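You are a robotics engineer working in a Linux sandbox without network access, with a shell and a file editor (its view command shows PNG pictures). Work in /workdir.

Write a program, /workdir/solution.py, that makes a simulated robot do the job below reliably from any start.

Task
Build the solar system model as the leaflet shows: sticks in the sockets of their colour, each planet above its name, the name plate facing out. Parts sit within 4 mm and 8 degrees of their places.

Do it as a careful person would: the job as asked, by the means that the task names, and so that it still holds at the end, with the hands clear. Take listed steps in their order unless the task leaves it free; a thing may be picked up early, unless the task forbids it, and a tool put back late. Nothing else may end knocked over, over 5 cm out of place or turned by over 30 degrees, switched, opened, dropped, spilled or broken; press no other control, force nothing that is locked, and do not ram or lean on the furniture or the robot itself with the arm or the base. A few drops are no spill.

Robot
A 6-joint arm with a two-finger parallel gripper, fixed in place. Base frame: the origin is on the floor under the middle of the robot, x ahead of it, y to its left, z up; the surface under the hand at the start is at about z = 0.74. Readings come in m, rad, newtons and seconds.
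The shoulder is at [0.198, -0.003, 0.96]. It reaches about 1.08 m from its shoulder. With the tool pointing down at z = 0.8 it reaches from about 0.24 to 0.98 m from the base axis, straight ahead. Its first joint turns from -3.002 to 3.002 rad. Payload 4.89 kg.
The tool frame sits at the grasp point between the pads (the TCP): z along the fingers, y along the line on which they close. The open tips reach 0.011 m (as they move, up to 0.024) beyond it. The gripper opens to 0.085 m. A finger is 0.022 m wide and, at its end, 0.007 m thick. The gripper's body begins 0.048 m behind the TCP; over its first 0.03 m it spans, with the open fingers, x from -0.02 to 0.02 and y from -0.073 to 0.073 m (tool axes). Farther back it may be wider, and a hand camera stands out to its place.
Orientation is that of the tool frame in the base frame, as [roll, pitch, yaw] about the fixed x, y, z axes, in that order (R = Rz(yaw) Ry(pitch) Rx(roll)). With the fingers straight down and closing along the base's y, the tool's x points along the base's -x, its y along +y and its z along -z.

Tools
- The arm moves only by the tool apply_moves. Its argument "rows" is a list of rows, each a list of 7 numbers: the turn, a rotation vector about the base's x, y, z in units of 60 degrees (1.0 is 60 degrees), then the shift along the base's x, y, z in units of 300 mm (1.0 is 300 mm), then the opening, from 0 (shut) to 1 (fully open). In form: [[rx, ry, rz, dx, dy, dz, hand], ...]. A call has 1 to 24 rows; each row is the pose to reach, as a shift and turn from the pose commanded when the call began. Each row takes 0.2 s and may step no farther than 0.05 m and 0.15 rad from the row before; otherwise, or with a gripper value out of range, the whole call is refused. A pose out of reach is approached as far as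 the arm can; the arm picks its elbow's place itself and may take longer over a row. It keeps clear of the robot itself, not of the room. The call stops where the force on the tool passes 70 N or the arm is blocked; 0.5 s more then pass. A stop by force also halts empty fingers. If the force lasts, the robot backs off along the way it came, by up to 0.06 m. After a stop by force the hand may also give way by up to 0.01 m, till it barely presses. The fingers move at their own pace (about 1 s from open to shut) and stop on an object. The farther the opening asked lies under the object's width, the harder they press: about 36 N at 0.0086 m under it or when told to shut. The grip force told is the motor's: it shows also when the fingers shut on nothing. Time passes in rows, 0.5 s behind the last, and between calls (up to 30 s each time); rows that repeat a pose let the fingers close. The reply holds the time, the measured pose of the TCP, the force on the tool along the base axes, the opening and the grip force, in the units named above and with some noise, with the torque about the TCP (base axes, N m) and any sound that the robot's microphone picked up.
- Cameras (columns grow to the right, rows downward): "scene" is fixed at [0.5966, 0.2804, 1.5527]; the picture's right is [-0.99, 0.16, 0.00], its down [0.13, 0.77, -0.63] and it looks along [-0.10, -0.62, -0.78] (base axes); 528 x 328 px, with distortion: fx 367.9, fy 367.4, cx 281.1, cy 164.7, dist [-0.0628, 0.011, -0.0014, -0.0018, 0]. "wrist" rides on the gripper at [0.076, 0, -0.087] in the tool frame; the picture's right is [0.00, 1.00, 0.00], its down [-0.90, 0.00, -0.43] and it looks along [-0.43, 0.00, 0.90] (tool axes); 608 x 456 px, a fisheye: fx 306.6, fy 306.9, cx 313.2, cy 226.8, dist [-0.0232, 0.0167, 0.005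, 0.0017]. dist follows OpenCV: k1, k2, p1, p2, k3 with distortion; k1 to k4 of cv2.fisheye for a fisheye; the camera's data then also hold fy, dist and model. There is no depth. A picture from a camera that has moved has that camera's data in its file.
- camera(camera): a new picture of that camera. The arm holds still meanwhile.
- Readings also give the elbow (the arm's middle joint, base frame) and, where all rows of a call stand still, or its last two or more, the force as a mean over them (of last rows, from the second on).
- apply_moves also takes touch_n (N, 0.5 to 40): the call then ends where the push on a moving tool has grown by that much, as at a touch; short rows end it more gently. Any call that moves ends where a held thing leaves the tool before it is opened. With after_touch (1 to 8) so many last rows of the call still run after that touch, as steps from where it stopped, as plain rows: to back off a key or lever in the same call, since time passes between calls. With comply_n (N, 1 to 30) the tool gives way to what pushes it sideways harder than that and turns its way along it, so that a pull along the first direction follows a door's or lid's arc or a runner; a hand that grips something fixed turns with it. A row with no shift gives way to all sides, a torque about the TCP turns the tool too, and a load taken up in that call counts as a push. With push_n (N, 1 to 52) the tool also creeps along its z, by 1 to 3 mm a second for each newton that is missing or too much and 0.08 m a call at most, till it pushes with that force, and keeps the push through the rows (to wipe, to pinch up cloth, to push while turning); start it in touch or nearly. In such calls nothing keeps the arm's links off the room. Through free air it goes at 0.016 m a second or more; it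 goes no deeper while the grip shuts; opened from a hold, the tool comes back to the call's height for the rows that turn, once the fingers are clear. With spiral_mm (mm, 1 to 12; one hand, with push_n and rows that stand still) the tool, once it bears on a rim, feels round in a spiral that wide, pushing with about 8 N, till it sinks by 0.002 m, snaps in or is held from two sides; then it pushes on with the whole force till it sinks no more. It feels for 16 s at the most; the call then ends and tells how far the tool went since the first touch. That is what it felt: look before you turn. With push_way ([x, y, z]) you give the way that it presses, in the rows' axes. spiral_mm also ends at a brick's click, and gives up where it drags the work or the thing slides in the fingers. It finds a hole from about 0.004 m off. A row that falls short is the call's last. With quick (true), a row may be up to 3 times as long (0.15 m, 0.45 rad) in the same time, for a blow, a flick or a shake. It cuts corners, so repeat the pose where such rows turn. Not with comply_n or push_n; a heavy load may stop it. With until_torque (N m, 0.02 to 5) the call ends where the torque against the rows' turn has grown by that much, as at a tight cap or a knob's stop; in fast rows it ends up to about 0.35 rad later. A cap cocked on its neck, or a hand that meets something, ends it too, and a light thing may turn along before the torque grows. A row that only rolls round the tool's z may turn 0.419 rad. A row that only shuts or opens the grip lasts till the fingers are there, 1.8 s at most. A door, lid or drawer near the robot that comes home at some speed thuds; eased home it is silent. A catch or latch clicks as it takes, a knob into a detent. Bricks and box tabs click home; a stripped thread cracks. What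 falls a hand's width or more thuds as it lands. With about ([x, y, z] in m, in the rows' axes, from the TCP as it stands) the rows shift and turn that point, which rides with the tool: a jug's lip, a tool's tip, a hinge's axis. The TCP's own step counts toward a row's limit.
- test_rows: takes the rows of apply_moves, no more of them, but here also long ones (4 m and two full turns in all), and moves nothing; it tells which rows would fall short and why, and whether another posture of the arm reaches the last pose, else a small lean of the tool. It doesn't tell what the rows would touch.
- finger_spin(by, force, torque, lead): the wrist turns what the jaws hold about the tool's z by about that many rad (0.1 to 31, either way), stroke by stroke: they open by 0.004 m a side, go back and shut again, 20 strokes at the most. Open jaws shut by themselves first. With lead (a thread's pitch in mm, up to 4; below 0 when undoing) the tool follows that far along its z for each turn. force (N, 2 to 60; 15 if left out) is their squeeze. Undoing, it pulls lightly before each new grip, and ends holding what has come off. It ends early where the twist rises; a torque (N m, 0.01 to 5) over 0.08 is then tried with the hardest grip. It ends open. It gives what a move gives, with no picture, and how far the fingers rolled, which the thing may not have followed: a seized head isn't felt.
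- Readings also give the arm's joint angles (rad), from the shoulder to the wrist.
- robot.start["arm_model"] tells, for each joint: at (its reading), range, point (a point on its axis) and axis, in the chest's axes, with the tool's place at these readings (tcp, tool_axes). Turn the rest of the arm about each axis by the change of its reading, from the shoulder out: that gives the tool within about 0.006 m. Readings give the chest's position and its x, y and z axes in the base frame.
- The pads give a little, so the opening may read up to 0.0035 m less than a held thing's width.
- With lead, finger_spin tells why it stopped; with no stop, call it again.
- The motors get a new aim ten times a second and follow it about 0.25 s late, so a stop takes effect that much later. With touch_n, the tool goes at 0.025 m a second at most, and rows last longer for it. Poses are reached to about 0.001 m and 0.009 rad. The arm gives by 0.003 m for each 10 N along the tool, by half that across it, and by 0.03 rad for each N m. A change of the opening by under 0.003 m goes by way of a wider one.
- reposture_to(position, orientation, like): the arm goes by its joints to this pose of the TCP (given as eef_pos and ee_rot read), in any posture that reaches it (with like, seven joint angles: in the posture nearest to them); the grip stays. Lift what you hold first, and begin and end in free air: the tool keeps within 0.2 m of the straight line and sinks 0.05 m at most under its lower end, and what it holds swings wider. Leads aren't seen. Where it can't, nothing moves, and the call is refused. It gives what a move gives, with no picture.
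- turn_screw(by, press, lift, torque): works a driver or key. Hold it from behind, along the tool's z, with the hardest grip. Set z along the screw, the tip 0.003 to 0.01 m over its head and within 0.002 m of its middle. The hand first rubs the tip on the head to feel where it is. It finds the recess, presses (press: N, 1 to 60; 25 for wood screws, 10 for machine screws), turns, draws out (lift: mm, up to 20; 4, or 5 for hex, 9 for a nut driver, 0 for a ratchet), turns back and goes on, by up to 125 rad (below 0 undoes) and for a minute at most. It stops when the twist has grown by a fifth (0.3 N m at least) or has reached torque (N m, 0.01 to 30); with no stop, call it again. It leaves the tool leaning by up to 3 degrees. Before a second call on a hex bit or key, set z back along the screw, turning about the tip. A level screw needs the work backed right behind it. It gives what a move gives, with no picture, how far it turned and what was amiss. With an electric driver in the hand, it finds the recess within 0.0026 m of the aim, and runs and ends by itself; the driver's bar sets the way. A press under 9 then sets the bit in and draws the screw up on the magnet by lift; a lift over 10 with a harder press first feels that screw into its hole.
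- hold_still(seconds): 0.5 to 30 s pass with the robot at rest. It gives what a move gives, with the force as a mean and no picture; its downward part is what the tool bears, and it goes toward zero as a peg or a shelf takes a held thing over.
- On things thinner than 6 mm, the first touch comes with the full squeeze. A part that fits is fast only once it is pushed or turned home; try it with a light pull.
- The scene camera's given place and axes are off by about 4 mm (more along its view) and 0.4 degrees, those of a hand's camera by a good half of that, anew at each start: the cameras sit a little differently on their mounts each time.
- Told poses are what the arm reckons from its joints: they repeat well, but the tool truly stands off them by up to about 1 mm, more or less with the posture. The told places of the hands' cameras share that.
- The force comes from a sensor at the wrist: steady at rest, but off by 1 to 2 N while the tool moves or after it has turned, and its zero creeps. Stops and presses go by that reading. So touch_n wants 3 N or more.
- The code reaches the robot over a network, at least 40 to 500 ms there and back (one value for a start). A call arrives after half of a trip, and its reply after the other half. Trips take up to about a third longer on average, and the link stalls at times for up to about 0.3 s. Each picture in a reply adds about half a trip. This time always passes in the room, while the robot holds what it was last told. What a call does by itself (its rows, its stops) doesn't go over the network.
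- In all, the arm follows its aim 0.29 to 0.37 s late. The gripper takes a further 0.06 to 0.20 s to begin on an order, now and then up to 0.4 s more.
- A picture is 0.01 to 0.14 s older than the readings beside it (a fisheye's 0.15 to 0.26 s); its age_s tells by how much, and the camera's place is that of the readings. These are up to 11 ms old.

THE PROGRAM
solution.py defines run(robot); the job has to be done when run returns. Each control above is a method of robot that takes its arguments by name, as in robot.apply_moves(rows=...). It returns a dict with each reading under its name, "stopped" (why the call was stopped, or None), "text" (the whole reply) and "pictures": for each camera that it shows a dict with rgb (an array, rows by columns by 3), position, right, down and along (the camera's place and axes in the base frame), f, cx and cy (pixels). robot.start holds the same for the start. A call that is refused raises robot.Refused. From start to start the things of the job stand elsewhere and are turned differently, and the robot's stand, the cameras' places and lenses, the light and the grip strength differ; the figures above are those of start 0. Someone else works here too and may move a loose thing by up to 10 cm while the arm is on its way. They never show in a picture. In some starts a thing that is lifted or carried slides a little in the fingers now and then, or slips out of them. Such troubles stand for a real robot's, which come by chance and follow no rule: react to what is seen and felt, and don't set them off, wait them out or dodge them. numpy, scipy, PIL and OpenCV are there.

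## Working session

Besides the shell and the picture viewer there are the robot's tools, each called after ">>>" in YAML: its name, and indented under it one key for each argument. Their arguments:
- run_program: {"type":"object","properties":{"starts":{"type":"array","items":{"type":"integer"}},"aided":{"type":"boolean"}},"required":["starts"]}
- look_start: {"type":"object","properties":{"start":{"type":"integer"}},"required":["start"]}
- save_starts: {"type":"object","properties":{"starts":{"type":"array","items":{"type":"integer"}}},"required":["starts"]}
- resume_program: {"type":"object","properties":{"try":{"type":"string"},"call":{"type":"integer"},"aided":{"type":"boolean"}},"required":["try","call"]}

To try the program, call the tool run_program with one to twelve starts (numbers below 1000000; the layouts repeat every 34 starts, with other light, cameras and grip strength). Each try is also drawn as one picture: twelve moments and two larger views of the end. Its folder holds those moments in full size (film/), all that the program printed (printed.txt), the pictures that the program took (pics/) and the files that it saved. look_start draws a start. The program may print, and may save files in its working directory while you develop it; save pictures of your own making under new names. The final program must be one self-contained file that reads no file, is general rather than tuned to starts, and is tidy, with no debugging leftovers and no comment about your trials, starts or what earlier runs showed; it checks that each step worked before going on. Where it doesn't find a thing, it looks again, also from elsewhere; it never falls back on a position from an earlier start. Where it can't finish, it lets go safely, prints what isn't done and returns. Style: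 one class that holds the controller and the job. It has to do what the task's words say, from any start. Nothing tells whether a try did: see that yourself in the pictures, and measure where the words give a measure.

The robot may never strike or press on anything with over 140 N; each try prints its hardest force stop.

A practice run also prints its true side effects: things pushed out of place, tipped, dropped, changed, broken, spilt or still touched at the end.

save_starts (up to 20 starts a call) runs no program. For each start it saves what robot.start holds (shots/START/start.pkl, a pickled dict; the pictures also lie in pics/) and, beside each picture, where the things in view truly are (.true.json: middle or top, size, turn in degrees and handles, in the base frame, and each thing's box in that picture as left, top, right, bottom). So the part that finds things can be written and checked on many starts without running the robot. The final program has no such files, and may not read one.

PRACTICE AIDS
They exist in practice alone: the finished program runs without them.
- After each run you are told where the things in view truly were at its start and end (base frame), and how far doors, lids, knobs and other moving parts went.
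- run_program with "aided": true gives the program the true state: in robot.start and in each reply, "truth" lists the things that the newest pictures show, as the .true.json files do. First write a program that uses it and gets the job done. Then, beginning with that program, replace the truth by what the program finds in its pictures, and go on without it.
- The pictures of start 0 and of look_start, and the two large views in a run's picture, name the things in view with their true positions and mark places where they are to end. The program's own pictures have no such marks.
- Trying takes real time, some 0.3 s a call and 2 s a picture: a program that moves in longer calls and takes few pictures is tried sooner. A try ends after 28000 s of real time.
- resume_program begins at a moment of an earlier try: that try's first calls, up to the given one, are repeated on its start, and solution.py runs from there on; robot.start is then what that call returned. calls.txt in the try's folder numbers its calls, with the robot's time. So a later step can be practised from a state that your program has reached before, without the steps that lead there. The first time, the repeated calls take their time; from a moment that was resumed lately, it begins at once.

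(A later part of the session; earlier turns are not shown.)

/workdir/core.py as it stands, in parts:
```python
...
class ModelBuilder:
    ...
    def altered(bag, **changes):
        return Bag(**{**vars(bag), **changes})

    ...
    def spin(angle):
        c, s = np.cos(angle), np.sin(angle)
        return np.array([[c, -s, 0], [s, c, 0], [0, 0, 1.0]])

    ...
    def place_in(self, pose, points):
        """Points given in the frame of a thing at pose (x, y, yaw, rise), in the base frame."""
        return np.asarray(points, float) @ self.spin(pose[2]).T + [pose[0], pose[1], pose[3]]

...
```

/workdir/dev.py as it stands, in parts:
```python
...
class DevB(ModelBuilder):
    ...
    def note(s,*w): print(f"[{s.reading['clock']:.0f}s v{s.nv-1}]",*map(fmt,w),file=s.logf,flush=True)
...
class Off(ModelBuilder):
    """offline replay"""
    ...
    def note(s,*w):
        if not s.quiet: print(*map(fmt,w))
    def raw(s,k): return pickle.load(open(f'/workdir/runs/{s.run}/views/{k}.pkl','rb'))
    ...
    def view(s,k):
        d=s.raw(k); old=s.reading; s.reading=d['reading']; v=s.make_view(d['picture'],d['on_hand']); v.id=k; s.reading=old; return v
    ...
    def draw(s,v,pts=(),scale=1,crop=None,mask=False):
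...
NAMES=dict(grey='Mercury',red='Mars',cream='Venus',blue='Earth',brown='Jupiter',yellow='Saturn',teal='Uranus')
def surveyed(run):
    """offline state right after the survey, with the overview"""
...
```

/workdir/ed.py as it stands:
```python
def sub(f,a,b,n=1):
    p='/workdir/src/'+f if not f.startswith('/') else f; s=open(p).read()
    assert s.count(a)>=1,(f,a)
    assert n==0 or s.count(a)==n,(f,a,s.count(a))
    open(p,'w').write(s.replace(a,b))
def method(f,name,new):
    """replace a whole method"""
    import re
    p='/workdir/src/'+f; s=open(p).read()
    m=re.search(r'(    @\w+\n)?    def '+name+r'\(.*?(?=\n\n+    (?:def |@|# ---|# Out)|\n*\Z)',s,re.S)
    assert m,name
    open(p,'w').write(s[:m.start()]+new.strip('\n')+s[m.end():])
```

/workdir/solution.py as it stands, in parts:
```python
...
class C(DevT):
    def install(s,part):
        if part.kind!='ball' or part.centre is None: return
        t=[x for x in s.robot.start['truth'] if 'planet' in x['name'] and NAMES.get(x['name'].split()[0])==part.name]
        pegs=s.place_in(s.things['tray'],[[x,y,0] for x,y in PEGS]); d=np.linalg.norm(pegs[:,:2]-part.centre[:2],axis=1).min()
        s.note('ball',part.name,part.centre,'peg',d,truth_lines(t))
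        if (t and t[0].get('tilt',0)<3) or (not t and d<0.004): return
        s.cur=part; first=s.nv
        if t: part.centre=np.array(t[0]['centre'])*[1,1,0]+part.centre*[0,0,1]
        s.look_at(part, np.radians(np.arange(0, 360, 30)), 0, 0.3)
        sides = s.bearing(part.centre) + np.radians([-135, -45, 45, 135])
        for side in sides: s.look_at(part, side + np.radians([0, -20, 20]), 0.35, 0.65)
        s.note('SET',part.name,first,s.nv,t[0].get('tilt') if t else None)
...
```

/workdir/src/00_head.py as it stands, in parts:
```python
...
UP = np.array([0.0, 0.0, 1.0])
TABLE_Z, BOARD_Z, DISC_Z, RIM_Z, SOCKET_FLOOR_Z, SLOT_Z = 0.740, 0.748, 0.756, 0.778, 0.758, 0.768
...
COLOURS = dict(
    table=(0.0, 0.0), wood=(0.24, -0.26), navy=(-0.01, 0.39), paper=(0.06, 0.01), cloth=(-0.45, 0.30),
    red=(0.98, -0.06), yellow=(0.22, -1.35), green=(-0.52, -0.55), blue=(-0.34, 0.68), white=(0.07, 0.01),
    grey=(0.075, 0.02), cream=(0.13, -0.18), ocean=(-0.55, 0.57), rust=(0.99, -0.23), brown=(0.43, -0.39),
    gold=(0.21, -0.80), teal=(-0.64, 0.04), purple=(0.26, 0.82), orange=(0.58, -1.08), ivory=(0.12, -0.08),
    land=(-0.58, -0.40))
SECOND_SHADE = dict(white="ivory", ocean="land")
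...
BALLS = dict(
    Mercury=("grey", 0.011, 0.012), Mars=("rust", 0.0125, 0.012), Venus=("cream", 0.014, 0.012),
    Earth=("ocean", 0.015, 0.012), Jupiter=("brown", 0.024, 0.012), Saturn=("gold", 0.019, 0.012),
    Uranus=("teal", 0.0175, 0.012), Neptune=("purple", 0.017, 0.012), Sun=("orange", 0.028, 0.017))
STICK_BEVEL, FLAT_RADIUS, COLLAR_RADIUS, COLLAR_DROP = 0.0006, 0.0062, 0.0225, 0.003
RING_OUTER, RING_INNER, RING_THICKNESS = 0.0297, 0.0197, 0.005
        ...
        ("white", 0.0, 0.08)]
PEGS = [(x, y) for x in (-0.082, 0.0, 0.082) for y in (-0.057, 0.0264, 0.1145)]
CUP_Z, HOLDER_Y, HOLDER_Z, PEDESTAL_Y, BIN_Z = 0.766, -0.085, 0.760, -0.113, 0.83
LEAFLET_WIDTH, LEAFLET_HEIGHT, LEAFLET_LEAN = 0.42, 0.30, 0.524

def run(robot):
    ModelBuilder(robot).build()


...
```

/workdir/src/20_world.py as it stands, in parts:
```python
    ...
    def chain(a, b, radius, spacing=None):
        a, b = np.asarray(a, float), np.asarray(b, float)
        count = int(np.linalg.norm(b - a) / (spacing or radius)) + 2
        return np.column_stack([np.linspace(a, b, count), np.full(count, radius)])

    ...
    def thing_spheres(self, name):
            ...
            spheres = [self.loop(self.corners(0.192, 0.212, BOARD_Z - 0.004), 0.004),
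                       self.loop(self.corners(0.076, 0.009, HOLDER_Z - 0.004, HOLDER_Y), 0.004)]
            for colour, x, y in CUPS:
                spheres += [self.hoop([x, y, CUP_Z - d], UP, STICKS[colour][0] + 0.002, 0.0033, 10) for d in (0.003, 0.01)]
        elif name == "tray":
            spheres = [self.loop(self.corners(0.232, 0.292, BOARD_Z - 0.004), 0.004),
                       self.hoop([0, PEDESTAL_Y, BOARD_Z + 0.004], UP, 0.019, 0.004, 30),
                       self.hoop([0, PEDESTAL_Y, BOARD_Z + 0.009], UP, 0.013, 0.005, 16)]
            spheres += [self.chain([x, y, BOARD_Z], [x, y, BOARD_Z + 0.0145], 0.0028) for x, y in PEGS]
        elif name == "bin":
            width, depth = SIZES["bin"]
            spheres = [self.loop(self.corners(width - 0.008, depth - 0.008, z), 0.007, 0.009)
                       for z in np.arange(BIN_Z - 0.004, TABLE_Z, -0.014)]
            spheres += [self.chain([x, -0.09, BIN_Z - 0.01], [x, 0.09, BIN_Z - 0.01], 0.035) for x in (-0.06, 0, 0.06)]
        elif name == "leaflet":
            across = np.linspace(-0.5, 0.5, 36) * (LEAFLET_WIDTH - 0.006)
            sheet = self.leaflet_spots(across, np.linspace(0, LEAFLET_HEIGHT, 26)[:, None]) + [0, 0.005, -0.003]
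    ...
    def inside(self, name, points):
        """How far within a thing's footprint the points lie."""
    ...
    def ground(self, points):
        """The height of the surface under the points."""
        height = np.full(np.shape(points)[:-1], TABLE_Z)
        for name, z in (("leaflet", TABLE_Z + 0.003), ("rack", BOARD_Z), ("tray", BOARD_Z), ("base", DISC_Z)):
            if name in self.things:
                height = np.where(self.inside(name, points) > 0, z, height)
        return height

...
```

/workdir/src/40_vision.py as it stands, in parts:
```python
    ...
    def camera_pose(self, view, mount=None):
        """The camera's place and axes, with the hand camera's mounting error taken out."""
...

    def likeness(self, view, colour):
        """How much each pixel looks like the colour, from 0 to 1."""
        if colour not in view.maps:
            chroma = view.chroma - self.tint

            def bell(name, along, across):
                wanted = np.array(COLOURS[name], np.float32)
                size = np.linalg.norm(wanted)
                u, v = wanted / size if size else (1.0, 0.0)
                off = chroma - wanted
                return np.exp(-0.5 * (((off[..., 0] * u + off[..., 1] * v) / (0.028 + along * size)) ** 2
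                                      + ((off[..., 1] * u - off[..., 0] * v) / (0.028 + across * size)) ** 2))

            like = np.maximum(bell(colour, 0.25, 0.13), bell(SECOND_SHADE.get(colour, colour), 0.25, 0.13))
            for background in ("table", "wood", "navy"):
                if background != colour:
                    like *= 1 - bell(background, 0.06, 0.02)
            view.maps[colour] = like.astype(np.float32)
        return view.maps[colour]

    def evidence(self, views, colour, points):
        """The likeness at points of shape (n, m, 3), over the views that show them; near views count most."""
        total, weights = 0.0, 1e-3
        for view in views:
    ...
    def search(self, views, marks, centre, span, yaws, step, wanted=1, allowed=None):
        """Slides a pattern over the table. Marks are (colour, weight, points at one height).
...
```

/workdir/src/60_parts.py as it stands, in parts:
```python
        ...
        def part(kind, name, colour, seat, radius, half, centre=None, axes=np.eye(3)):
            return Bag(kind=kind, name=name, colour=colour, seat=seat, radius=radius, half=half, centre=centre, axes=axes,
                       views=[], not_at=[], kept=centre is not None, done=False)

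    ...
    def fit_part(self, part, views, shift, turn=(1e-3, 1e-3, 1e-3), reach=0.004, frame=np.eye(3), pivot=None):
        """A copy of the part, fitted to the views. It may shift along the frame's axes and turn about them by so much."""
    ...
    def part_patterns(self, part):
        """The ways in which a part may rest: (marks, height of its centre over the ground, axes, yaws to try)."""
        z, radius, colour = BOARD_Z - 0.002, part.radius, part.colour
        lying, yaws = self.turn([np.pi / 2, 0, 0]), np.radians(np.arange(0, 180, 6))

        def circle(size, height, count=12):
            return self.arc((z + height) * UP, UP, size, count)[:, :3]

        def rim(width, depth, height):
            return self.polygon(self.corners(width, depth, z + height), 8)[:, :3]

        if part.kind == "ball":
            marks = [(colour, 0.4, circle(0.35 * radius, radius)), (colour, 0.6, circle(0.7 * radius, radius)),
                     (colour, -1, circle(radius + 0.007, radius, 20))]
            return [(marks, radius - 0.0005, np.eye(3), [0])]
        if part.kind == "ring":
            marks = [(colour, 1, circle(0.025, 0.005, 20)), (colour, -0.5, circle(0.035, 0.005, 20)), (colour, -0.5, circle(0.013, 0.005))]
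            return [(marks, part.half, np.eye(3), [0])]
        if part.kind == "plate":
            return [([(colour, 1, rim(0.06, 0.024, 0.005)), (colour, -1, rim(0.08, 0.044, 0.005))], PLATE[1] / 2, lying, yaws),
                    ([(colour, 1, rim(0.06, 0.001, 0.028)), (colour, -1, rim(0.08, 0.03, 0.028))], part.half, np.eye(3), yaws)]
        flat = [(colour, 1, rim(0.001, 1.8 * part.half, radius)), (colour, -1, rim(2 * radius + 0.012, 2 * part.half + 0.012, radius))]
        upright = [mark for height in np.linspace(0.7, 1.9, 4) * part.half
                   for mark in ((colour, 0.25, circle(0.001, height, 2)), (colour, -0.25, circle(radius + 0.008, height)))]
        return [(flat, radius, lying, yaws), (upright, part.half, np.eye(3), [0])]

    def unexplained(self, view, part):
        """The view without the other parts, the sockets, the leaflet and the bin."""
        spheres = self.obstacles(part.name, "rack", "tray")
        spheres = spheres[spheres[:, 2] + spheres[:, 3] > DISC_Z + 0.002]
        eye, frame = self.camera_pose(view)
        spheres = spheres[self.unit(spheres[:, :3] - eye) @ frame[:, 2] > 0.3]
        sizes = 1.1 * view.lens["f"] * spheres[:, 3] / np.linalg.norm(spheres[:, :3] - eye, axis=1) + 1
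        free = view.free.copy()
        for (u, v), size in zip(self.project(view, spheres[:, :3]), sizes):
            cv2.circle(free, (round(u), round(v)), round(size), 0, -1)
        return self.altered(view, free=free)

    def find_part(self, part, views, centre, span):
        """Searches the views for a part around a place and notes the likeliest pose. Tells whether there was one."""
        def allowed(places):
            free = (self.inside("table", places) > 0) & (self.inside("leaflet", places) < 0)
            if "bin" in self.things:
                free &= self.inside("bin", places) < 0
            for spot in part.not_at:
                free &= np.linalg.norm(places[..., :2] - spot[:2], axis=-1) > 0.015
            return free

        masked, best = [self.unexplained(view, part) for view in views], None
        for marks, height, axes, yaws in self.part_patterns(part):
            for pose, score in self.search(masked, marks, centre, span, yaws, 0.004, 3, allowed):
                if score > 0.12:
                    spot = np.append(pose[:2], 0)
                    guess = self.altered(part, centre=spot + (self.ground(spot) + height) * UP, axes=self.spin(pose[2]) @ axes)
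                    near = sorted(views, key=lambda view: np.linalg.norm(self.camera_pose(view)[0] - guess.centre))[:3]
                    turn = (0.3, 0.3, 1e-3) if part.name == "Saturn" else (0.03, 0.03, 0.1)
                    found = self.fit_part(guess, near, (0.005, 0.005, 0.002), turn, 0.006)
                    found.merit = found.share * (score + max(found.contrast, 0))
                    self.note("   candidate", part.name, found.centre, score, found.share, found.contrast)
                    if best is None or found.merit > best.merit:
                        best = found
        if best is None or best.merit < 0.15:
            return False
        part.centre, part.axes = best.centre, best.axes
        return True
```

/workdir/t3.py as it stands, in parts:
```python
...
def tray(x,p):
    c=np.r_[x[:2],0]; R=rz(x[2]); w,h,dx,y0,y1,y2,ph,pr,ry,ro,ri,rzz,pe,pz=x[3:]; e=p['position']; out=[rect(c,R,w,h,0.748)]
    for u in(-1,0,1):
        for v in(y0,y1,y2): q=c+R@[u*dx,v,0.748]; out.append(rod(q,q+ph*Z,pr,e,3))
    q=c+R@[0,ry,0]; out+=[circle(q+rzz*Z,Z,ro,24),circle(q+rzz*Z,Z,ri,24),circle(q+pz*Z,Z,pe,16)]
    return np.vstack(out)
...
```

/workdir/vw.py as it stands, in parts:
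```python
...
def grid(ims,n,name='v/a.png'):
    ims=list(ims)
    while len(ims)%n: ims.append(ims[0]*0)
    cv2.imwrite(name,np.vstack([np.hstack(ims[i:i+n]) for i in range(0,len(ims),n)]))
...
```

View /workdir/v/a.png

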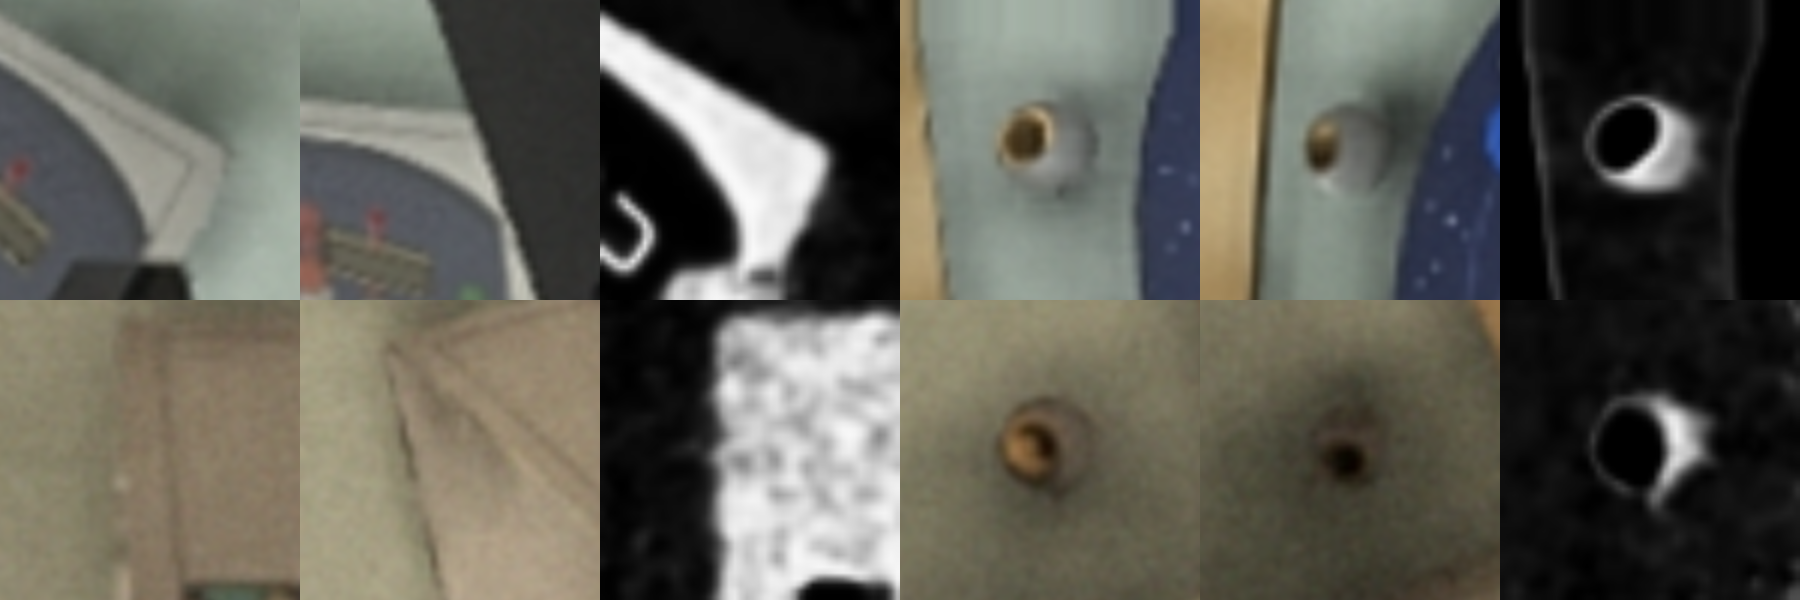

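```bash
cd /workdir && cat > e1.py <<'E'
from ed import *
sub('00_head.py','PEGS = [(x, y) for x in (-0.082, 0.0, 0.082) for y in (-0.057, 0.0264, 0.1145)]','PEGS = [(x, y) for x in (-0.08, 0.0, 0.08) for y in (-0.055, 0.0245, 0.11)]')
sub('00_head.py','CUP_Z, HOLDER_Y, HOLDER_Z, PEDESTAL_Y, BIN_Z = 0.766, -0.085, 0.760, -0.113, 0.83','CUP_Z, PEG_Z, HOLDER_Y, HOLDER_Z, PEDESTAL_Y, BIN_Z = 0.766, 0.768, -0.085, 0.760, -0.113, 0.83')
sub('00_head.py','0.0062, 0.0225, 0.003','0.0062, 0.0227, 0.0045')
sub('20_world.py','self.chain([x, y, BOARD_Z], [x, y, BOARD_Z + 0.0145], 0.0028)','self.chain([x, y, BOARD_Z], [x, y, PEG_Z - 0.003], 0.0038)')
method('40_vision.py','likeness','''
    def likeness(self, view, colour):
        """How much each pixel looks like the colour, from 0 to 1. "foreign" is any colour but those of the surfaces."""
        if colour not in view.maps:
            chroma = view.chroma - self.tint

            def bell(name, along=0.25, across=0.13):
                wanted = np.array(COLOURS[name], np.float32)
                size = np.linalg.norm(wanted)
                u, v = wanted / size if size else (1.0, 0.0)
                off = chroma - wanted
                return np.exp(-0.5 * (((off[..., 0] * u + off[..., 1] * v) / (0.028 + along * size)) ** 2
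                                      + ((off[..., 1] * u - off[..., 0] * v) / (0.028 + across * size)) ** 2))

            surfaces = [name for name in ("table", "wood", "navy") if name != colour]
            if colour == "foreign":
                like = np.prod([(1 - bell(name, 0.15, 0.06)) ** 2 for name in surfaces], axis=0)
            else:
                like = np.maximum(bell(colour), bell(SECOND_SHADE.get(colour, colour)))
                like = like * np.prod([1 - bell(name, 0.06, 0.02) for name in surfaces], axis=0)
            view.maps[colour] = like.astype(np.float32)
        return view.maps[colour]
''')
sub('60_parts.py','''            marks = [(colour, 0.4, circle(0.35 * radius, radius)), (colour, 0.6, circle(0.7 * radius, radius)),
                     (colour, -1, circle(radius + 0.007, radius, 20))]
''','''            inner, outer = circle(0.7 * radius, radius), circle(radius + 0.007, radius, 20)
            marks = [(colour, 0.3, circle(0.35 * radius, radius)), (colour, 0.7, inner), (colour, -1, outer),
                     ("foreign", 0.2, inner), ("foreign", -0.3, outer)]
''')
sub('60_parts.py','''        spheres = spheres[spheres[:, 2] + spheres[:, 3] > DISC_Z + 0.002]
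''','''        spheres = spheres[np.abs(spheres[:, 2] + spheres[:, 3] - DISC_Z) > 1e-3 + abs(self.things["base"][3])]
''')
method('60_parts.py','find_part','''
    def resting_centre(self, part, spot, height):
        """Where the centre of a part at this spot lies: at this height over the ground, or on a peg of the tray."""
        for peg in self.place_in(self.things["tray"], [(x, y, PEG_Z) for x, y in PEGS]):
            if part.kind == "ball" and np.linalg.norm(peg[:2] - spot[:2]) < 0.009:
                return peg + (part.half - BALLS[part.name][2]) * UP
        return np.append(spot[:2], self.ground(spot[:3]) + height)

    def find_part(self, part, views, centre, span):
        """Searches the views for a part around a place and notes the likeliest pose. Tells whether there was one."""
        def allowed(places):
            free = self.inside("table", places) > 0
            for name in self.things.keys() & {"leaflet", "bin"}:
                free &= self.inside(name, places) < -0.004
            for spot in part.not_at:
                free &= np.linalg.norm(places[..., :2] - spot[:2], axis=-1) > 0.015
            return free

        masked, best = [self.unexplained(view, part) for view in views], None
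        for marks, height, axes, yaws in self.part_patterns(part):
            for pose, score in self.search(masked, marks, centre, span, yaws, 0.004, 4, allowed):
                if score > 0.12:
                    guess = self.altered(part, centre=self.resting_centre(part, pose, height), axes=self.spin(pose[2]) @ axes)
                    near = sorted(views, key=lambda view: np.linalg.norm(self.camera_pose(view)[0] - guess.centre))[:3]
                    turn = (1e-3,) * 3 if part.kind == "ball" else (0.03, 0.03, 0.1)
                    found = self.fit_part(guess, near, (0.005, 0.005, 0.001), turn, 0.006)
                    found.merit = found.share * (score + max(found.contrast, 0))
                    self.note("   candidate", part.name, found.centre, score, found.share, found.contrast, found.merit)
                    if best is None or found.merit > best.merit:
                        best = found
        if best is None or best.merit < 0.15:
            return False
        part.centre, part.axes = best.centre, best.axes
        return True
''')
E
python3 e1.py; ./mk.sh; cat > t9.py <<'E'
from dev import *
import sys
from multiprocessing import Pool
def one(run):
    o,views=surveyed(run); log=[]; o.note=lambda *w: log.append(w)
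    t=o.raw(0)['reading'].get('truth',[]); out=[]
    for p in o.parts:
        if p.centre is None:
            log.clear(); o.find_part(p,views,o.things['table'],0.62)
            c=sorted([w for w in log],key=lambda w:-w[-1]); far=[w[-1] for w in c if np.linalg.norm(w[2]-c[0][2])>0.03]
            x=[x for x in t if 'planet' in x['name'] and NAMES.get(x['name'].split()[0])==p.name]
            e=np.linalg.norm(np.array(x[0]['centre'])-p.centre) if x and p.centre is not None else -.001
            out.append(f"{p.name[:3]} e{e*1000:.0f} {c[0][-1]:.2f}/{far[0] if far else 0:.2f}")
    return run+' '+'|'.join(out)
if __name__=='__main__':
    with Pool(2) as P:
        for r in P.map(one,sys.argv[1:]): print(r)
E
OMP_NUM_THREADS=1 python3 t9.py $(ls runs | grep -E '012_|009_|011_')
sed -i 's/^def run(robot):/    def support(s,part): return None\ndef run(robot):/' solution.py; sed -i 's/ or (not t and d<0.004)//' solution.py; tail -5 solution.py
```

```text
009_start14 Mar e-1 1.36/0.00|Mer e-1 0.81/0.53|Ear e-1 0.58/0.00|Ven e-1 1.39/0.17|Sat e-1 1.02/0.07|Jup e-1 0.62/0.05|Nep e-1 1.64/0.00|Ura e-1 1.54/0.00|Sun e-1 1.20/0.04
009_start2 Mar e-1 1.82/0.09|Mer e-1 1.20/0.62|Ear e-1 0.79/0.10|Ven e-1 1.33/0.23|Sat e-1 0.81/0.07|Jup e-1 0.69/0.00|Nep e-1 1.81/0.12|Ura e-1 1.71/0.00|Sun e-1 1.53/0.00
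011_start0 Mar e2 1.82/0.11|Mer e1 1.00/0.33|Ear e2 0.92/0.00|Ven e2 1.68/0.33|Sat e2 1.09/0.07|Jup e1 0.61/0.06|Nep e-1 1.87/0.13|Ura e1 1.80/0.00|Sun e-1 1.54/0.00
012_start10 Mar e2 1.07/0.07|Mer e2 1.03/0.42|Ear e3 0.70/0.00|Ven e3 1.25/0.23|Sat e1 1.11/0.07|Jup e1 0.60/0.00|Nep e-1 1.84/0.00|Ura e2 1.71/0.00|Sun e-1 1.54/0.06
012_start11 Mar e1 1.42/0.09|Mer e1 1.03/0.44|Ear e1 0.74/0.00|Ven e1 1.33/0.21|Sat e5 0.51/0.09|Jup e1 0.64/0.06|Nep e-1 1.48/0.11|Ura e1 1.71/0.00|Sun e-1 1.35/0.00
012_start19 Mar e1 1.59/0.08|Mer e2 0.87/0.34|Ear e1 0.69/0.07|Ven e1 1.08/0.23|Sat e2 0.71/0.07|Jup e0 0.53/0.00|Nep e-1 1.50/0.00|Ura e1 1.47/0.00|Sun e-1 1.21/0.00
012_start24 Mar e1 1.76/0.08|Mer e1 0.44/0.31|Ear e1 1.19/0.00|Ven e1 1.69/0.31|Sat e3 0.61/0.08|Jup e3 0.85/0.06|Nep e-1 1.86/0.00|Ura e2 1.78/0.00|Sun e-1 1.29/0.00
012_start26 Mar e0 1.71/0.07|Mer e1 0.70/0.34|Ear e0 0.59/0.00|Ven e1 1.65/0.15|Sat e1 1.01/0.06|Jup e1 0.65/0.10|Nep e-1 1.80/0.00|Ura e1 1.64/0.00|Sun e-1 1.35/0.04
012_start28 Mar e1 1.94/0.08|Mer e1 1.17/0.34|Ear e1 1.22/0.00|Ven e1 1.33/0.18|Sat e2 1.20/0.07|Jup e1 0.80/0.09|Nep e-1 1.90/0.00|Ura e2 1.64/0.00|Sun e-1 1.44/0.00
012_start4 Mar e2 0.90/0.10|Mer e1 0.91/0.32|Ear e1 0.77/0.00|Ven e1 1.47/0.20|Sat e5 0.73/0.06|Jup e1 0.72/0.07|Nep e-1 1.78/0.12|Ura e0 1.83/0.00|Sun e-1 1.46/0.09
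012_start6 Mar e1 1.70/0.10|Mer e0 1.08/0.42|Ear e1 0.72/0.00|Ven e1 1.67/0.21|Sat e2 1.17/0.00|Jup e1 0.84/0.10|Nep e-1 1.86/0.00|Ura e2 1.41/0.06|Sun e-1 1.45/0.04
012_start8 Mar e0 1.72/0.00|Mer e1 0.40/0.28|Ear e1 0.84/0.11|Ven e1 1.58/0.24|Sat e2 0.51/0.08|Jup e1 0.73/0.00|Nep e-1 1.93/0.04|Ura e1 1.79/0.06|Sun e-1 1.57/0.04
012_start9 Mar e1 1.81/0.00|Mer e1 1.19/0.34|Ear e1 0.81/0.00|Ven e2 1.31/0.24|Sat e1 0.90/0.08|Jup e1 0.80/0.05|Nep e-1 1.91/0.00|Ura e1 1.60/0.00|Sun e-1 1.47/0.06
        for side in sides: s.look_at(part, side + np.radians([0, -20, 20]), 0.35, 0.65)
        s.note('SET',part.name,first,s.nv,t[0].get('tilt') if t else None)
    def support(s,part): return None
def run(robot):
    C(robot).go(cap=400)
```

>>> run_program:
  starts: [4,6,10,26,28,24,9]
  aided: true

```text
start 4: the program ran to its end; ended at 134 s after 149 calls; force stops 0; side effects: none; picture: runs/013_start4/film.png
truly, at the start (base frame, m): starry model base middle [0.527, -0.236, 0.759], turned -137.0 degrees; red stick middle [0.699, -0.062, 0.773], turned -129.0 degrees; grey planet middle [0.35, -0.489, 0.758], turned -66.0 degrees; yellow stick middle [0.773, -0.059, 0.783], turned -129.0 degrees; cream planet middle [0.443, -0.595, 0.753], turned 128.0 degrees; yellow stick middle [0.762, 0.015, 0.783], turned -129.0 degrees; blue planet middle [0.312, -0.543, 0.762], turned -155.0 degrees; red stick middle [0.71, -0.136, 0.773], turned -129.0 degrees; red planet middle [0.42, -0.336, 0.751], turned -34.0 degrees; green stick middle [0.805, -0.02, 0.793], turned -129.0 degrees; brown planet middle [0.25, -0.49, 0.771], turned -128.0 degrees; planet ring middle [0.242, -0.376, 0.758], turned -135.0 degrees; green stick middle [0.667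, -0.101, 0.793], turned -129.0 degrees; yellow planet middle [0.477, -0.421, 0.759], turned 127.0 degrees; blue stick middle [0.731, -0.024, 0.803], turned -129.0 degrees; teal planet middle [0.194, -0.453, 0.765], turned 99.0 degrees
truly, at the end (base frame, m): starry model base middle [0.527, -0.236, 0.759], turned -137.0 degrees; red stick middle [0.699, -0.062, 0.773], turned -129.0 degrees; grey planet middle [0.35, -0.489, 0.758], turned -66.0 degrees; yellow stick middle [0.773, -0.059, 0.783], turned -129.0 degrees; cream planet middle [0.443, -0.595, 0.753], turned 128.0 degrees; yellow stick middle [0.762, 0.015, 0.783], turned -129.0 degrees; blue planet middle [0.312, -0.543, 0.762], turned -155.0 degrees; red stick middle [0.71, -0.136, 0.773], turned -129.0 degrees; red planet middle [0.42, -0.336, 0.751], turned -34.0 degrees; green stick middle [0.805, -0.02, 0.793], turned -129.0 degrees; brown planet middle [0.25, -0.49, 0.771], turned -128.0 degrees; planet ring middle [0.242, -0.376, 0.758], turned -135.0 degrees; green stick middle [0.667, -0.101, 0.793], turned -129.0 degrees; yellow planet middle [0.477, -0.421, 0.759], turned 127.0 degrees; blue stick middle [0.731, -0.024, 0.803], turned -129.0 degrees; teal planet middle [0.194, -0.453, 0.765], turned 99.0 degrees
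not done: ['red stick of Mars', 'red stick of Mercury', 'yellow stick of Earth', 'yellow stick of Venus', 'green stick of Saturn', 'green stick of Jupiter', 'blue stick of Neptune', 'blue stick of Uranus', 'Mars', 'Mercury', 'Earth', 'Venus', 'Saturn', 'Jupiter', 'Neptune', 'Uranus', 'ring', 'white stick of Sun', 'Sun', 'name plate']

start 6: the program ran to its end; ended at 141 s after 120 calls; force stops 0; side effects: none; picture: runs/013_start6/film.png
truly, at the start (base frame, m): starry model base middle [0.605, -0.362, 0.759], turned -132.0 degrees; red stick middle [0.725, -0.152, 0.773], turned -135.0 degrees; grey planet middle [0.33, -0.728, 0.75], turned 49.0 degrees; yellow stick middle [0.799, -0.156, 0.783], turned -135.0 degrees; cream planet middle [0.409, -0.486, 0.761], turned -133.0 degrees; yellow stick middle [0.795, -0.081, 0.783], turned -135.0 degrees; blue planet middle [0.272, -0.704, 0.754], turned -42.0 degrees; red stick middle [0.728, -0.226, 0.773], turned -135.0 degrees; red planet middle [0.31, -0.573, 0.759], turned -149.0 degrees; green stick middle [0.834, -0.12, 0.793], turned -135.0 degrees; brown planet middle [0.341, -0.65, 0.771], turned -147.0 degrees; planet ring middle [0.277, -0.482, 0.758], turned -135.0 degrees; green stick middle [0.689, -0.187, 0.793], turned -135.0 degrees; yellow planet middle [0.364, -0.418, 0.766], turned 170.0 degrees; blue stick middle [0.76, -0.117, 0.803], turned -135.0 degrees; teal planet middle [0.359, -0.325, 0.757], turned -15.0 degrees
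truly, at the end (base frame, m): starry model base middle [0.605, -0.362, 0.759], turned -132.0 degrees; grey planet middle [0.33, -0.728, 0.75], turned 49.0 degrees; yellow stick middle [0.799, -0.156, 0.783], turned -135.0 degrees; cream planet middle [0.409, -0.486, 0.761], turned -133.0 degrees; yellow stick middle [0.795, -0.081, 0.783], turned -135.0 degrees; blue planet middle [0.272, -0.704, 0.754], turned -42.0 degrees; red planet middle [0.31, -0.573, 0.759], turned -149.0 degrees; green stick middle [0.834, -0.12, 0.793], turned -135.0 degrees; brown planet middle [0.341, -0.65, 0.771], turned -147.0 degrees; planet ring middle [0.277, -0.482, 0.758], turned -135.0 degrees; green stick middle [0.689, -0.187, 0.793], turned -135.0 degrees; yellow planet middle [0.364, -0.418, 0.766], turned 170.0 degrees; blue stick middle [0.76, -0.117, 0.803], turned -135.0 degrees; teal planet middle [0.359, -0.325, 0.757], turned -15.0 degrees; blue stick middle [0.764, -0.191, 0.803], turned -135.0 degrees; purple planet middle [0.199, -0.549, 0.764], turned -3.0 degrees
not done: ['red stick of Mars', 'red stick of Mercury', 'yellow stick of Earth', 'yellow stick of Venus', 'green stick of Saturn', 'green stick of Jupiter', 'blue stick of Neptune', 'blue stick of Uranus', 'Mars', 'Mercury', 'Earth', 'Venus', 'Saturn', 'Jupiter', 'Neptune', 'Uranus', 'ring', 'white stick of Sun', 'Sun', 'name plate']

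start 10: the program ran to its end; ended at 140 s after 102 calls; force stops 0; side effects: none; picture: runs/013_start10/film.png
truly, at the start (base frame, m): starry model base middle [0.505, -0.436, 0.759], turned -131.0 degrees; red stick middle [0.662, -0.223, 0.773], turned -128.0 degrees; grey planet middle [0.173, -0.605, 0.758], turned -2.0 degrees; yellow stick middle [0.737, -0.217, 0.783], turned -128.0 degrees; cream planet middle [0.166, -0.779, 0.754], turned 127.0 degrees; yellow stick middle [0.724, -0.144, 0.783], turned -128.0 degrees; blue planet middle [0.185, -0.473, 0.754], turned 54.0 degrees; red stick middle [0.675, -0.296, 0.773], turned -128.0 degrees; red planet middle [0.267, -0.851, 0.751], turned -59.0 degrees; green stick middle [0.767, -0.178, 0.793], turned -128.0 degrees; brown planet middle [0.44, -0.742, 0.763], turned -17.0 degrees; planet ring middle [0.206, -0.553, 0.758], turned -135.0 degrees; green stick middle [0.632, -0.262, 0.793], turned -128.0 degrees; yellow planet middle [0.421, -0.654, 0.774], turned -135.0 degrees; blue stick middle [0.693, -0.183, 0.803], turned -128.0 degrees; teal planet middle [0.144, -0.518, 0.757], turned 158.0 degrees
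truly, at the end (base frame, m): starry model base middle [0.505, -0.436, 0.759], turned -131.0 degrees; red stick middle [0.662, -0.223, 0.773], turned -128.0 degrees; grey planet middle [0.173, -0.605, 0.758], turned -2.0 degrees; yellow stick middle [0.737, -0.217, 0.783], turned -128.0 degrees; cream planet middle [0.166, -0.779, 0.754], turned 127.0 degrees; yellow stick middle [0.724, -0.144, 0.783], turned -128.0 degrees; blue planet middle [0.185, -0.473, 0.754], turned 54.0 degrees; red stick middle [0.675, -0.296, 0.773], turned -128.0 degrees; red planet middle [0.267, -0.851, 0.751], turned -59.0 degrees; green stick middle [0.767, -0.178, 0.793], turned -128.0 degrees; brown planet middle [0.44, -0.742, 0.763], turned -17.0 degrees; planet ring middle [0.206, -0.553, 0.758], turned -135.0 degrees; green stick middle [0.632, -0.262, 0.793], turned -128.0 degrees; yellow planet middle [0.421, -0.654, 0.774], turned -135.0 degrees; blue stick middle [0.693, -0.183, 0.803], turned -128.0 degrees; teal planet middle [0.144, -0.518, 0.757], turned 158.0 degrees
not done: ['red stick of Mars', 'red stick of Mercury', 'yellow stick of Earth', 'yellow stick of Venus', 'green stick of Saturn', 'green stick of Jupiter', 'blue stick of Neptune', 'blue stick of Uranus', 'Mars', 'Mercury', 'Earth', 'Venus', 'Saturn', 'Jupiter', 'Neptune', 'Uranus', 'ring', 'white stick of Sun', 'Sun', 'name plate']

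start 26: the program ran to its end; ended at 111 s after 107 calls; force stops 0; side effects: none; picture: runs/013_start26/film.png
truly, at the start (base frame, m): starry model base middle [0.486, -0.328, 0.759], turned 129.0 degrees; red stick middle [0.671, -0.158, 0.773], turned -132.0 degrees; grey planet middle [0.187, -0.595, 0.758], turned 111.0 degrees; yellow stick middle [0.745, -0.157, 0.783], turned -132.0 degrees; cream planet middle [0.225, -0.417, 0.761], turned -56.0 degrees; yellow stick middle [0.738, -0.083, 0.783], turned -132.0 degrees; blue planet middle [0.274, -0.744, 0.754], turned -33.0 degrees; red stick middle [0.678, -0.232, 0.773], turned -132.0 degrees; red planet middle [0.372, -0.566, 0.759], turned -31.0 degrees; green stick middle [0.779, -0.12, 0.793], turned -132.0 degrees; brown planet middle [0.448, -0.671, 0.763], turned 133.0 degrees; planet ring middle [0.206, -0.482, 0.758], turned -135.0 degrees; green stick middle [0.638, -0.195, 0.793], turned -132.0 degrees; yellow planet middle [0.129, -0.63, 0.758], turned -71.0 degrees; blue stick middle [0.704, -0.121, 0.803], turned -132.0 degrees; teal planet middle [0.514, -0.5, 0.757], turned -19.0 degrees
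truly, at the end (base frame, m): starry model base middle [0.486, -0.328, 0.759], turned 129.0 degrees; red stick middle [0.671, -0.158, 0.773], turned -132.0 degrees; grey planet middle [0.187, -0.595, 0.758], turned 111.0 degrees; yellow stick middle [0.745, -0.157, 0.783], turned -132.0 degrees; cream planet middle [0.225, -0.417, 0.761], turned -56.0 degrees; yellow stick middle [0.738, -0.083, 0.783], turned -132.0 degrees; blue planet middle [0.274, -0.744, 0.754], turned -33.0 degrees; red stick middle [0.678, -0.232, 0.773], turned -132.0 degrees; red planet middle [0.307, -0.555, 0.759], turned -32.0 degrees; green stick middle [0.779, -0.12, 0.793], turned -132.0 degrees; brown planet middle [0.448, -0.671, 0.763], turned 133.0 degrees; planet ring middle [0.206, -0.482, 0.758], turned -135.0 degrees; green stick middle [0.638, -0.195, 0.793], turned -132.0 degrees; yellow planet middle [0.129, -0.63, 0.758], turned -71.0 degrees; blue stick middle [0.704, -0.121, 0.803], turned -132.0 degrees; teal planet middle [0.514, -0.5, 0.757], turned -19.0 degrees
not done: ['red stick of Mars', 'red stick of Mercury', 'yellow stick of Earth', 'yellow stick of Venus', 'green stick of Saturn', 'green stick of Jupiter', 'blue stick of Neptune', 'blue stick of Uranus', 'Mars', 'Mercury', 'Earth', 'Venus', 'Saturn', 'Jupiter', 'Neptune', 'Uranus', 'ring', 'white stick of Sun', 'Sun', 'name plate']

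start 28: the program ran to its end; ended at 164 s after 117 calls; force stops 0; side effects: none; picture: runs/013_start28/film.png
truly, at the start (base frame, m): starry model base middle [0.558, -0.187, 0.759], turned -134.0 degrees; red stick middle [0.735, -0.009, 0.773], turned -135.0 degrees; grey planet middle [0.3, -0.281, 0.758], turned 149.0 degrees; yellow stick middle [0.809, -0.012, 0.783], turned -135.0 degrees; cream planet middle [0.283, -0.553, 0.753], turned 74.0 degrees; yellow stick middle [0.805, 0.062, 0.783], turned -135.0 degrees; blue planet middle [0.413, -0.219, 0.754], turned 118.0 degrees; red stick middle [0.738, -0.083, 0.773], turned -135.0 degrees; red planet middle [0.171, -0.362, 0.751], turned 87.0 degrees; green stick middle [0.844, 0.023, 0.793], turned -135.0 degrees; brown planet middle [0.3, -0.472, 0.771], turned 167.0 degrees; planet ring middle [0.277, -0.341, 0.758], turned -135.0 degrees; green stick middle [0.699, -0.044, 0.793], turned -135.0 degrees; yellow planet middle [0.498, -0.416, 0.766], turned -103.0 degrees; blue stick middle [0.77, 0.027, 0.803], turned -135.0 degrees; teal planet middle [0.53, -0.487, 0.757], turned 143.0 degrees
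truly, at the end (base frame, m): starry model base middle [0.558, -0.187, 0.759], turned -134.0 degrees; red stick middle [0.735, -0.009, 0.773], turned -135.0 degrees; grey planet middle [0.3, -0.281, 0.758], turned 149.0 degrees; yellow stick middle [0.809, -0.012, 0.783], turned -135.0 degrees; cream planet middle [0.283, -0.553, 0.753], turned 74.0 degrees; yellow stick middle [0.805, 0.062, 0.783], turned -135.0 degrees; blue planet middle [0.413, -0.219, 0.754], turned 118.0 degrees; red stick middle [0.738, -0.083, 0.773], turned -135.0 degrees; red planet middle [0.171, -0.362, 0.751], turned 87.0 degrees; green stick middle [0.844, 0.023, 0.793], turned -135.0 degrees; brown planet middle [0.3, -0.472, 0.771], turned 167.0 degrees; planet ring middle [0.277, -0.341, 0.758], turned -135.0 degrees; green stick middle [0.699, -0.044, 0.793], turned -135.0 degrees; yellow planet middle [0.498, -0.416, 0.766], turned -103.0 degrees; blue stick middle [0.77, 0.027, 0.803], turned -135.0 degrees; teal planet middle [0.53, -0.487, 0.757], turned 143.0 degrees
not done: ['red stick of Mars', 'red stick of Mercury', 'yellow stick of Earth', 'yellow stick of Venus', 'green stick of Saturn', 'green stick of Jupiter', 'blue stick of Neptune', 'blue stick of Uranus', 'Mars', 'Mercury', 'Earth', 'Venus', 'Saturn', 'Jupiter', 'Neptune', 'Uranus', 'ring', 'white stick of Sun', 'Sun', 'name plate']

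start 24: the program ran to its end; ended at 189 s after 167 calls; force stops 0; side effects: none; picture: runs/013_start24/film.png
truly, at the start (base frame, m): starry model base middle [0.46, -0.177, 0.759], turned -141.0 degrees; red stick middle [0.672, -0.023, 0.773], turned -142.0 degrees; grey planet middle [0.268, -0.633, 0.75], turned -143.0 degrees; yellow stick middle [0.745, -0.035, 0.783], turned -142.0 degrees; cream planet middle [0.281, -0.417, 0.761], turned 71.0 degrees; yellow stick middle [0.75, 0.039, 0.783], turned -142.0 degrees; blue planet middle [0.154, -0.55, 0.754], turned -150.0 degrees; red stick middle [0.667, -0.097, 0.773], turned -142.0 degrees; red planet middle [0.115, -0.46, 0.751], turned -8.0 degrees; green stick middle [0.784, -0.004, 0.793], turned -142.0 degrees; brown planet middle [0.505, -0.403, 0.763], turned -146.0 degrees; planet ring middle [0.206, -0.341, 0.758], turned -135.0 degrees; green stick middle [0.633, -0.054, 0.793], turned -142.0 degrees; yellow planet middle [0.485, -0.508, 0.758], turned -54.0 degrees; blue stick middle [0.711, 0.008, 0.803], turned -142.0 degrees; teal planet middle [0.356, -0.341, 0.765], turned 32.0 degrees
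truly, at the end (base frame, m): starry model base middle [0.46, -0.177, 0.759], turned -141.0 degrees; red stick middle [0.672, -0.023, 0.773], turned -142.0 degrees; grey planet middle [0.268, -0.633, 0.75], turned -143.0 degrees; yellow stick middle [0.745, -0.035, 0.783], turned -142.0 degrees; cream planet middle [0.281, -0.417, 0.761], turned 71.0 degrees; yellow stick middle [0.75, 0.039, 0.783], turned -142.0 degrees; blue planet middle [0.154, -0.55, 0.754], turned -150.0 degrees; red stick middle [0.667, -0.097, 0.773], turned -142.0 degrees; red planet middle [0.115, -0.46, 0.751], turned -8.0 degrees; green stick middle [0.784, -0.004, 0.793], turned -142.0 degrees; brown planet middle [0.505, -0.403, 0.763], turned -146.0 degrees; planet ring middle [0.206, -0.341, 0.758], turned -135.0 degrees; green stick middle [0.633, -0.054, 0.793], turned -142.0 degrees; yellow planet middle [0.485, -0.508, 0.758], turned -54.0 degrees; blue stick middle [0.711, 0.008, 0.803], turned -142.0 degrees; teal planet middle [0.356, -0.341, 0.765], turned 32.0 degrees
not done: ['red stick of Mars', 'red stick of Mercury', 'yellow stick of Earth', 'yellow stick of Venus', 'green stick of Saturn', 'green stick of Jupiter', 'blue stick of Neptune', 'blue stick of Uranus', 'Mars', 'Mercury', 'Earth', 'Venus', 'Saturn', 'Jupiter', 'Neptune', 'Uranus', 'ring', 'white stick of Sun', 'Sun', 'name plate']

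start 9: the program ran to its end; ended at 107 s after 108 calls; force stops 0; side effects: none; picture: runs/013_start9/film.png
truly, at the start (base frame, m): starry model base middle [0.62, -0.243, 0.759], turned -132.0 degrees; red stick middle [0.765, -0.049, 0.773], turned -138.0 degrees; grey planet middle [0.359, -0.611, 0.75], turned -137.0 degrees; yellow stick middle [0.839, -0.056, 0.783], turned -138.0 degrees; cream planet middle [0.454, -0.293, 0.753], turned 72.0 degrees; yellow stick middle [0.839, 0.018, 0.783], turned -138.0 degrees; blue planet middle [0.224, -0.366, 0.754], turned 106.0 degrees; red stick middle [0.765, -0.123, 0.773], turned -138.0 degrees; red planet middle [0.408, -0.404, 0.759], turned 167.0 degrees; green stick middle [0.876, -0.023, 0.793], turned -138.0 degrees; brown planet middle [0.294, -0.583, 0.763], turned 56.0 degrees; planet ring middle [0.313, -0.376, 0.758], turned -135.0 degrees; green stick middle [0.728, -0.083, 0.793], turned -138.0 degrees; yellow planet middle [0.244, -0.515, 0.758], turned -65.0 degrees; blue stick middle [0.802, -0.015, 0.803], turned -138.0 degrees; teal planet middle [0.376, -0.682, 0.757], turned -51.0 degrees
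truly, at the end (base frame, m): starry model base middle [0.62, -0.243, 0.759], turned -132.0 degrees; grey planet middle [0.359, -0.611, 0.75], turned -137.0 degrees; cream planet middle [0.454, -0.293, 0.753], turned 72.0 degrees; blue planet middle [0.224, -0.366, 0.754], turned 106.0 degrees; red stick middle [0.765, -0.123, 0.773], turned -138.0 degrees; red planet middle [0.408, -0.404, 0.759], turned 167.0 degrees; green stick middle [0.876, -0.023, 0.793], turned -138.0 degrees; brown planet middle [0.294, -0.583, 0.763], turned 56.0 degrees; planet ring middle [0.313, -0.376, 0.758], turned -135.0 degrees; green stick middle [0.728, -0.083, 0.793], turned -138.0 degrees; yellow planet middle [0.244, -0.515, 0.758], turned -65.0 degrees; blue stick middle [0.802, -0.015, 0.803], turned -138.0 degrees; teal planet middle [0.376, -0.682, 0.757], turned -51.0 degrees; blue stick middle [0.802, -0.09, 0.803], turned -138.0 degrees; purple planet middle [0.349, -0.307, 0.764], turned -1.0 degrees; white post middle [0.858, -0.114, 0.813], turned -138.0 degrees
not done: ['red stick of Mars', 'red stick of Mercury', 'yellow stick of Earth', 'yellow stick of Venus', 'green stick of Saturn', 'green stick of Jupiter', 'blue stick of Neptune', 'blue stick of Uranus', 'Mars', 'Mercury', 'Earth', 'Venus', 'Saturn', 'Jupiter', 'Neptune', 'Uranus', 'ring', 'white stick of Sun', 'Sun', 'name plate']
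```

```bash
cd /workdir; cat >> dev.py <<'E'
def sets():
    import glob
    out=[]
    for f in sorted(glob.glob('/workdir/runs/013_*/log.txt')):
        for m in re.finditer(r'SET (\w+) (\d+) (\d+) (\w+)',open(f).read()):
            out.append((f.split('/')[-2],m.group(1),int(m.group(2)),int(m.group(3)),None if m.group(4)=='None' else int(m.group(4))))
    return out
E
cat > t8.py <<'E'
from dev import *
from vw import grid
ims=[]
for run,name,a,b,t in sets():
    print(run,name,a,b,t)
    if t is None: continue
    o=Off(run,a); p=[q for q in o.parts if q.name==name][0]
    row=[]
    for k in range(a,b):
        v=o.view(k); d=np.linalg.norm(o.camera_pose(v)[0]-p.centre); sc=75/(p.radius/d*307)/1.1
        row.append(o.draw(v,[],sc,(p.centre,180))[::-1,::-1])
    ims+=row+[row[0]*0]*(5-len(row))
grid(ims,10)
E
python3 t8.py | tr '\n' ';'
```

```text
013_start10 Mars 14 17 152;013_start10 Venus 17 22 78;013_start10 Neptune 22 26 None;013_start10 Sun 26 30 None;013_start24 Mercury 13 17 167;013_start24 Earth 17 21 131;013_start24 Saturn 21 25 130;013_start24 Neptune 25 29 None;013_start24 Sun 29 33 None;013_start26 Neptune 14 19 None;013_start26 Uranus 19 23 70;013_start26 Sun 23 27 None;013_start28 Earth 13 18 98;013_start28 Neptune 18 22 None;013_start28 Sun 22 26 None;013_start4 Mars 14 19 152;013_start4 Saturn 19 23 43;013_start4 Neptune 23 26 None;013_start4 Sun 26 30 None;013_start6 Jupiter 14 19 101;013_start6 Neptune 19 23 None;013_start6 Sun 23 27 None;013_start9 Venus 14 19 151;013_start9 Neptune 19 23 None;013_start9 Sun 23 27 None;
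```

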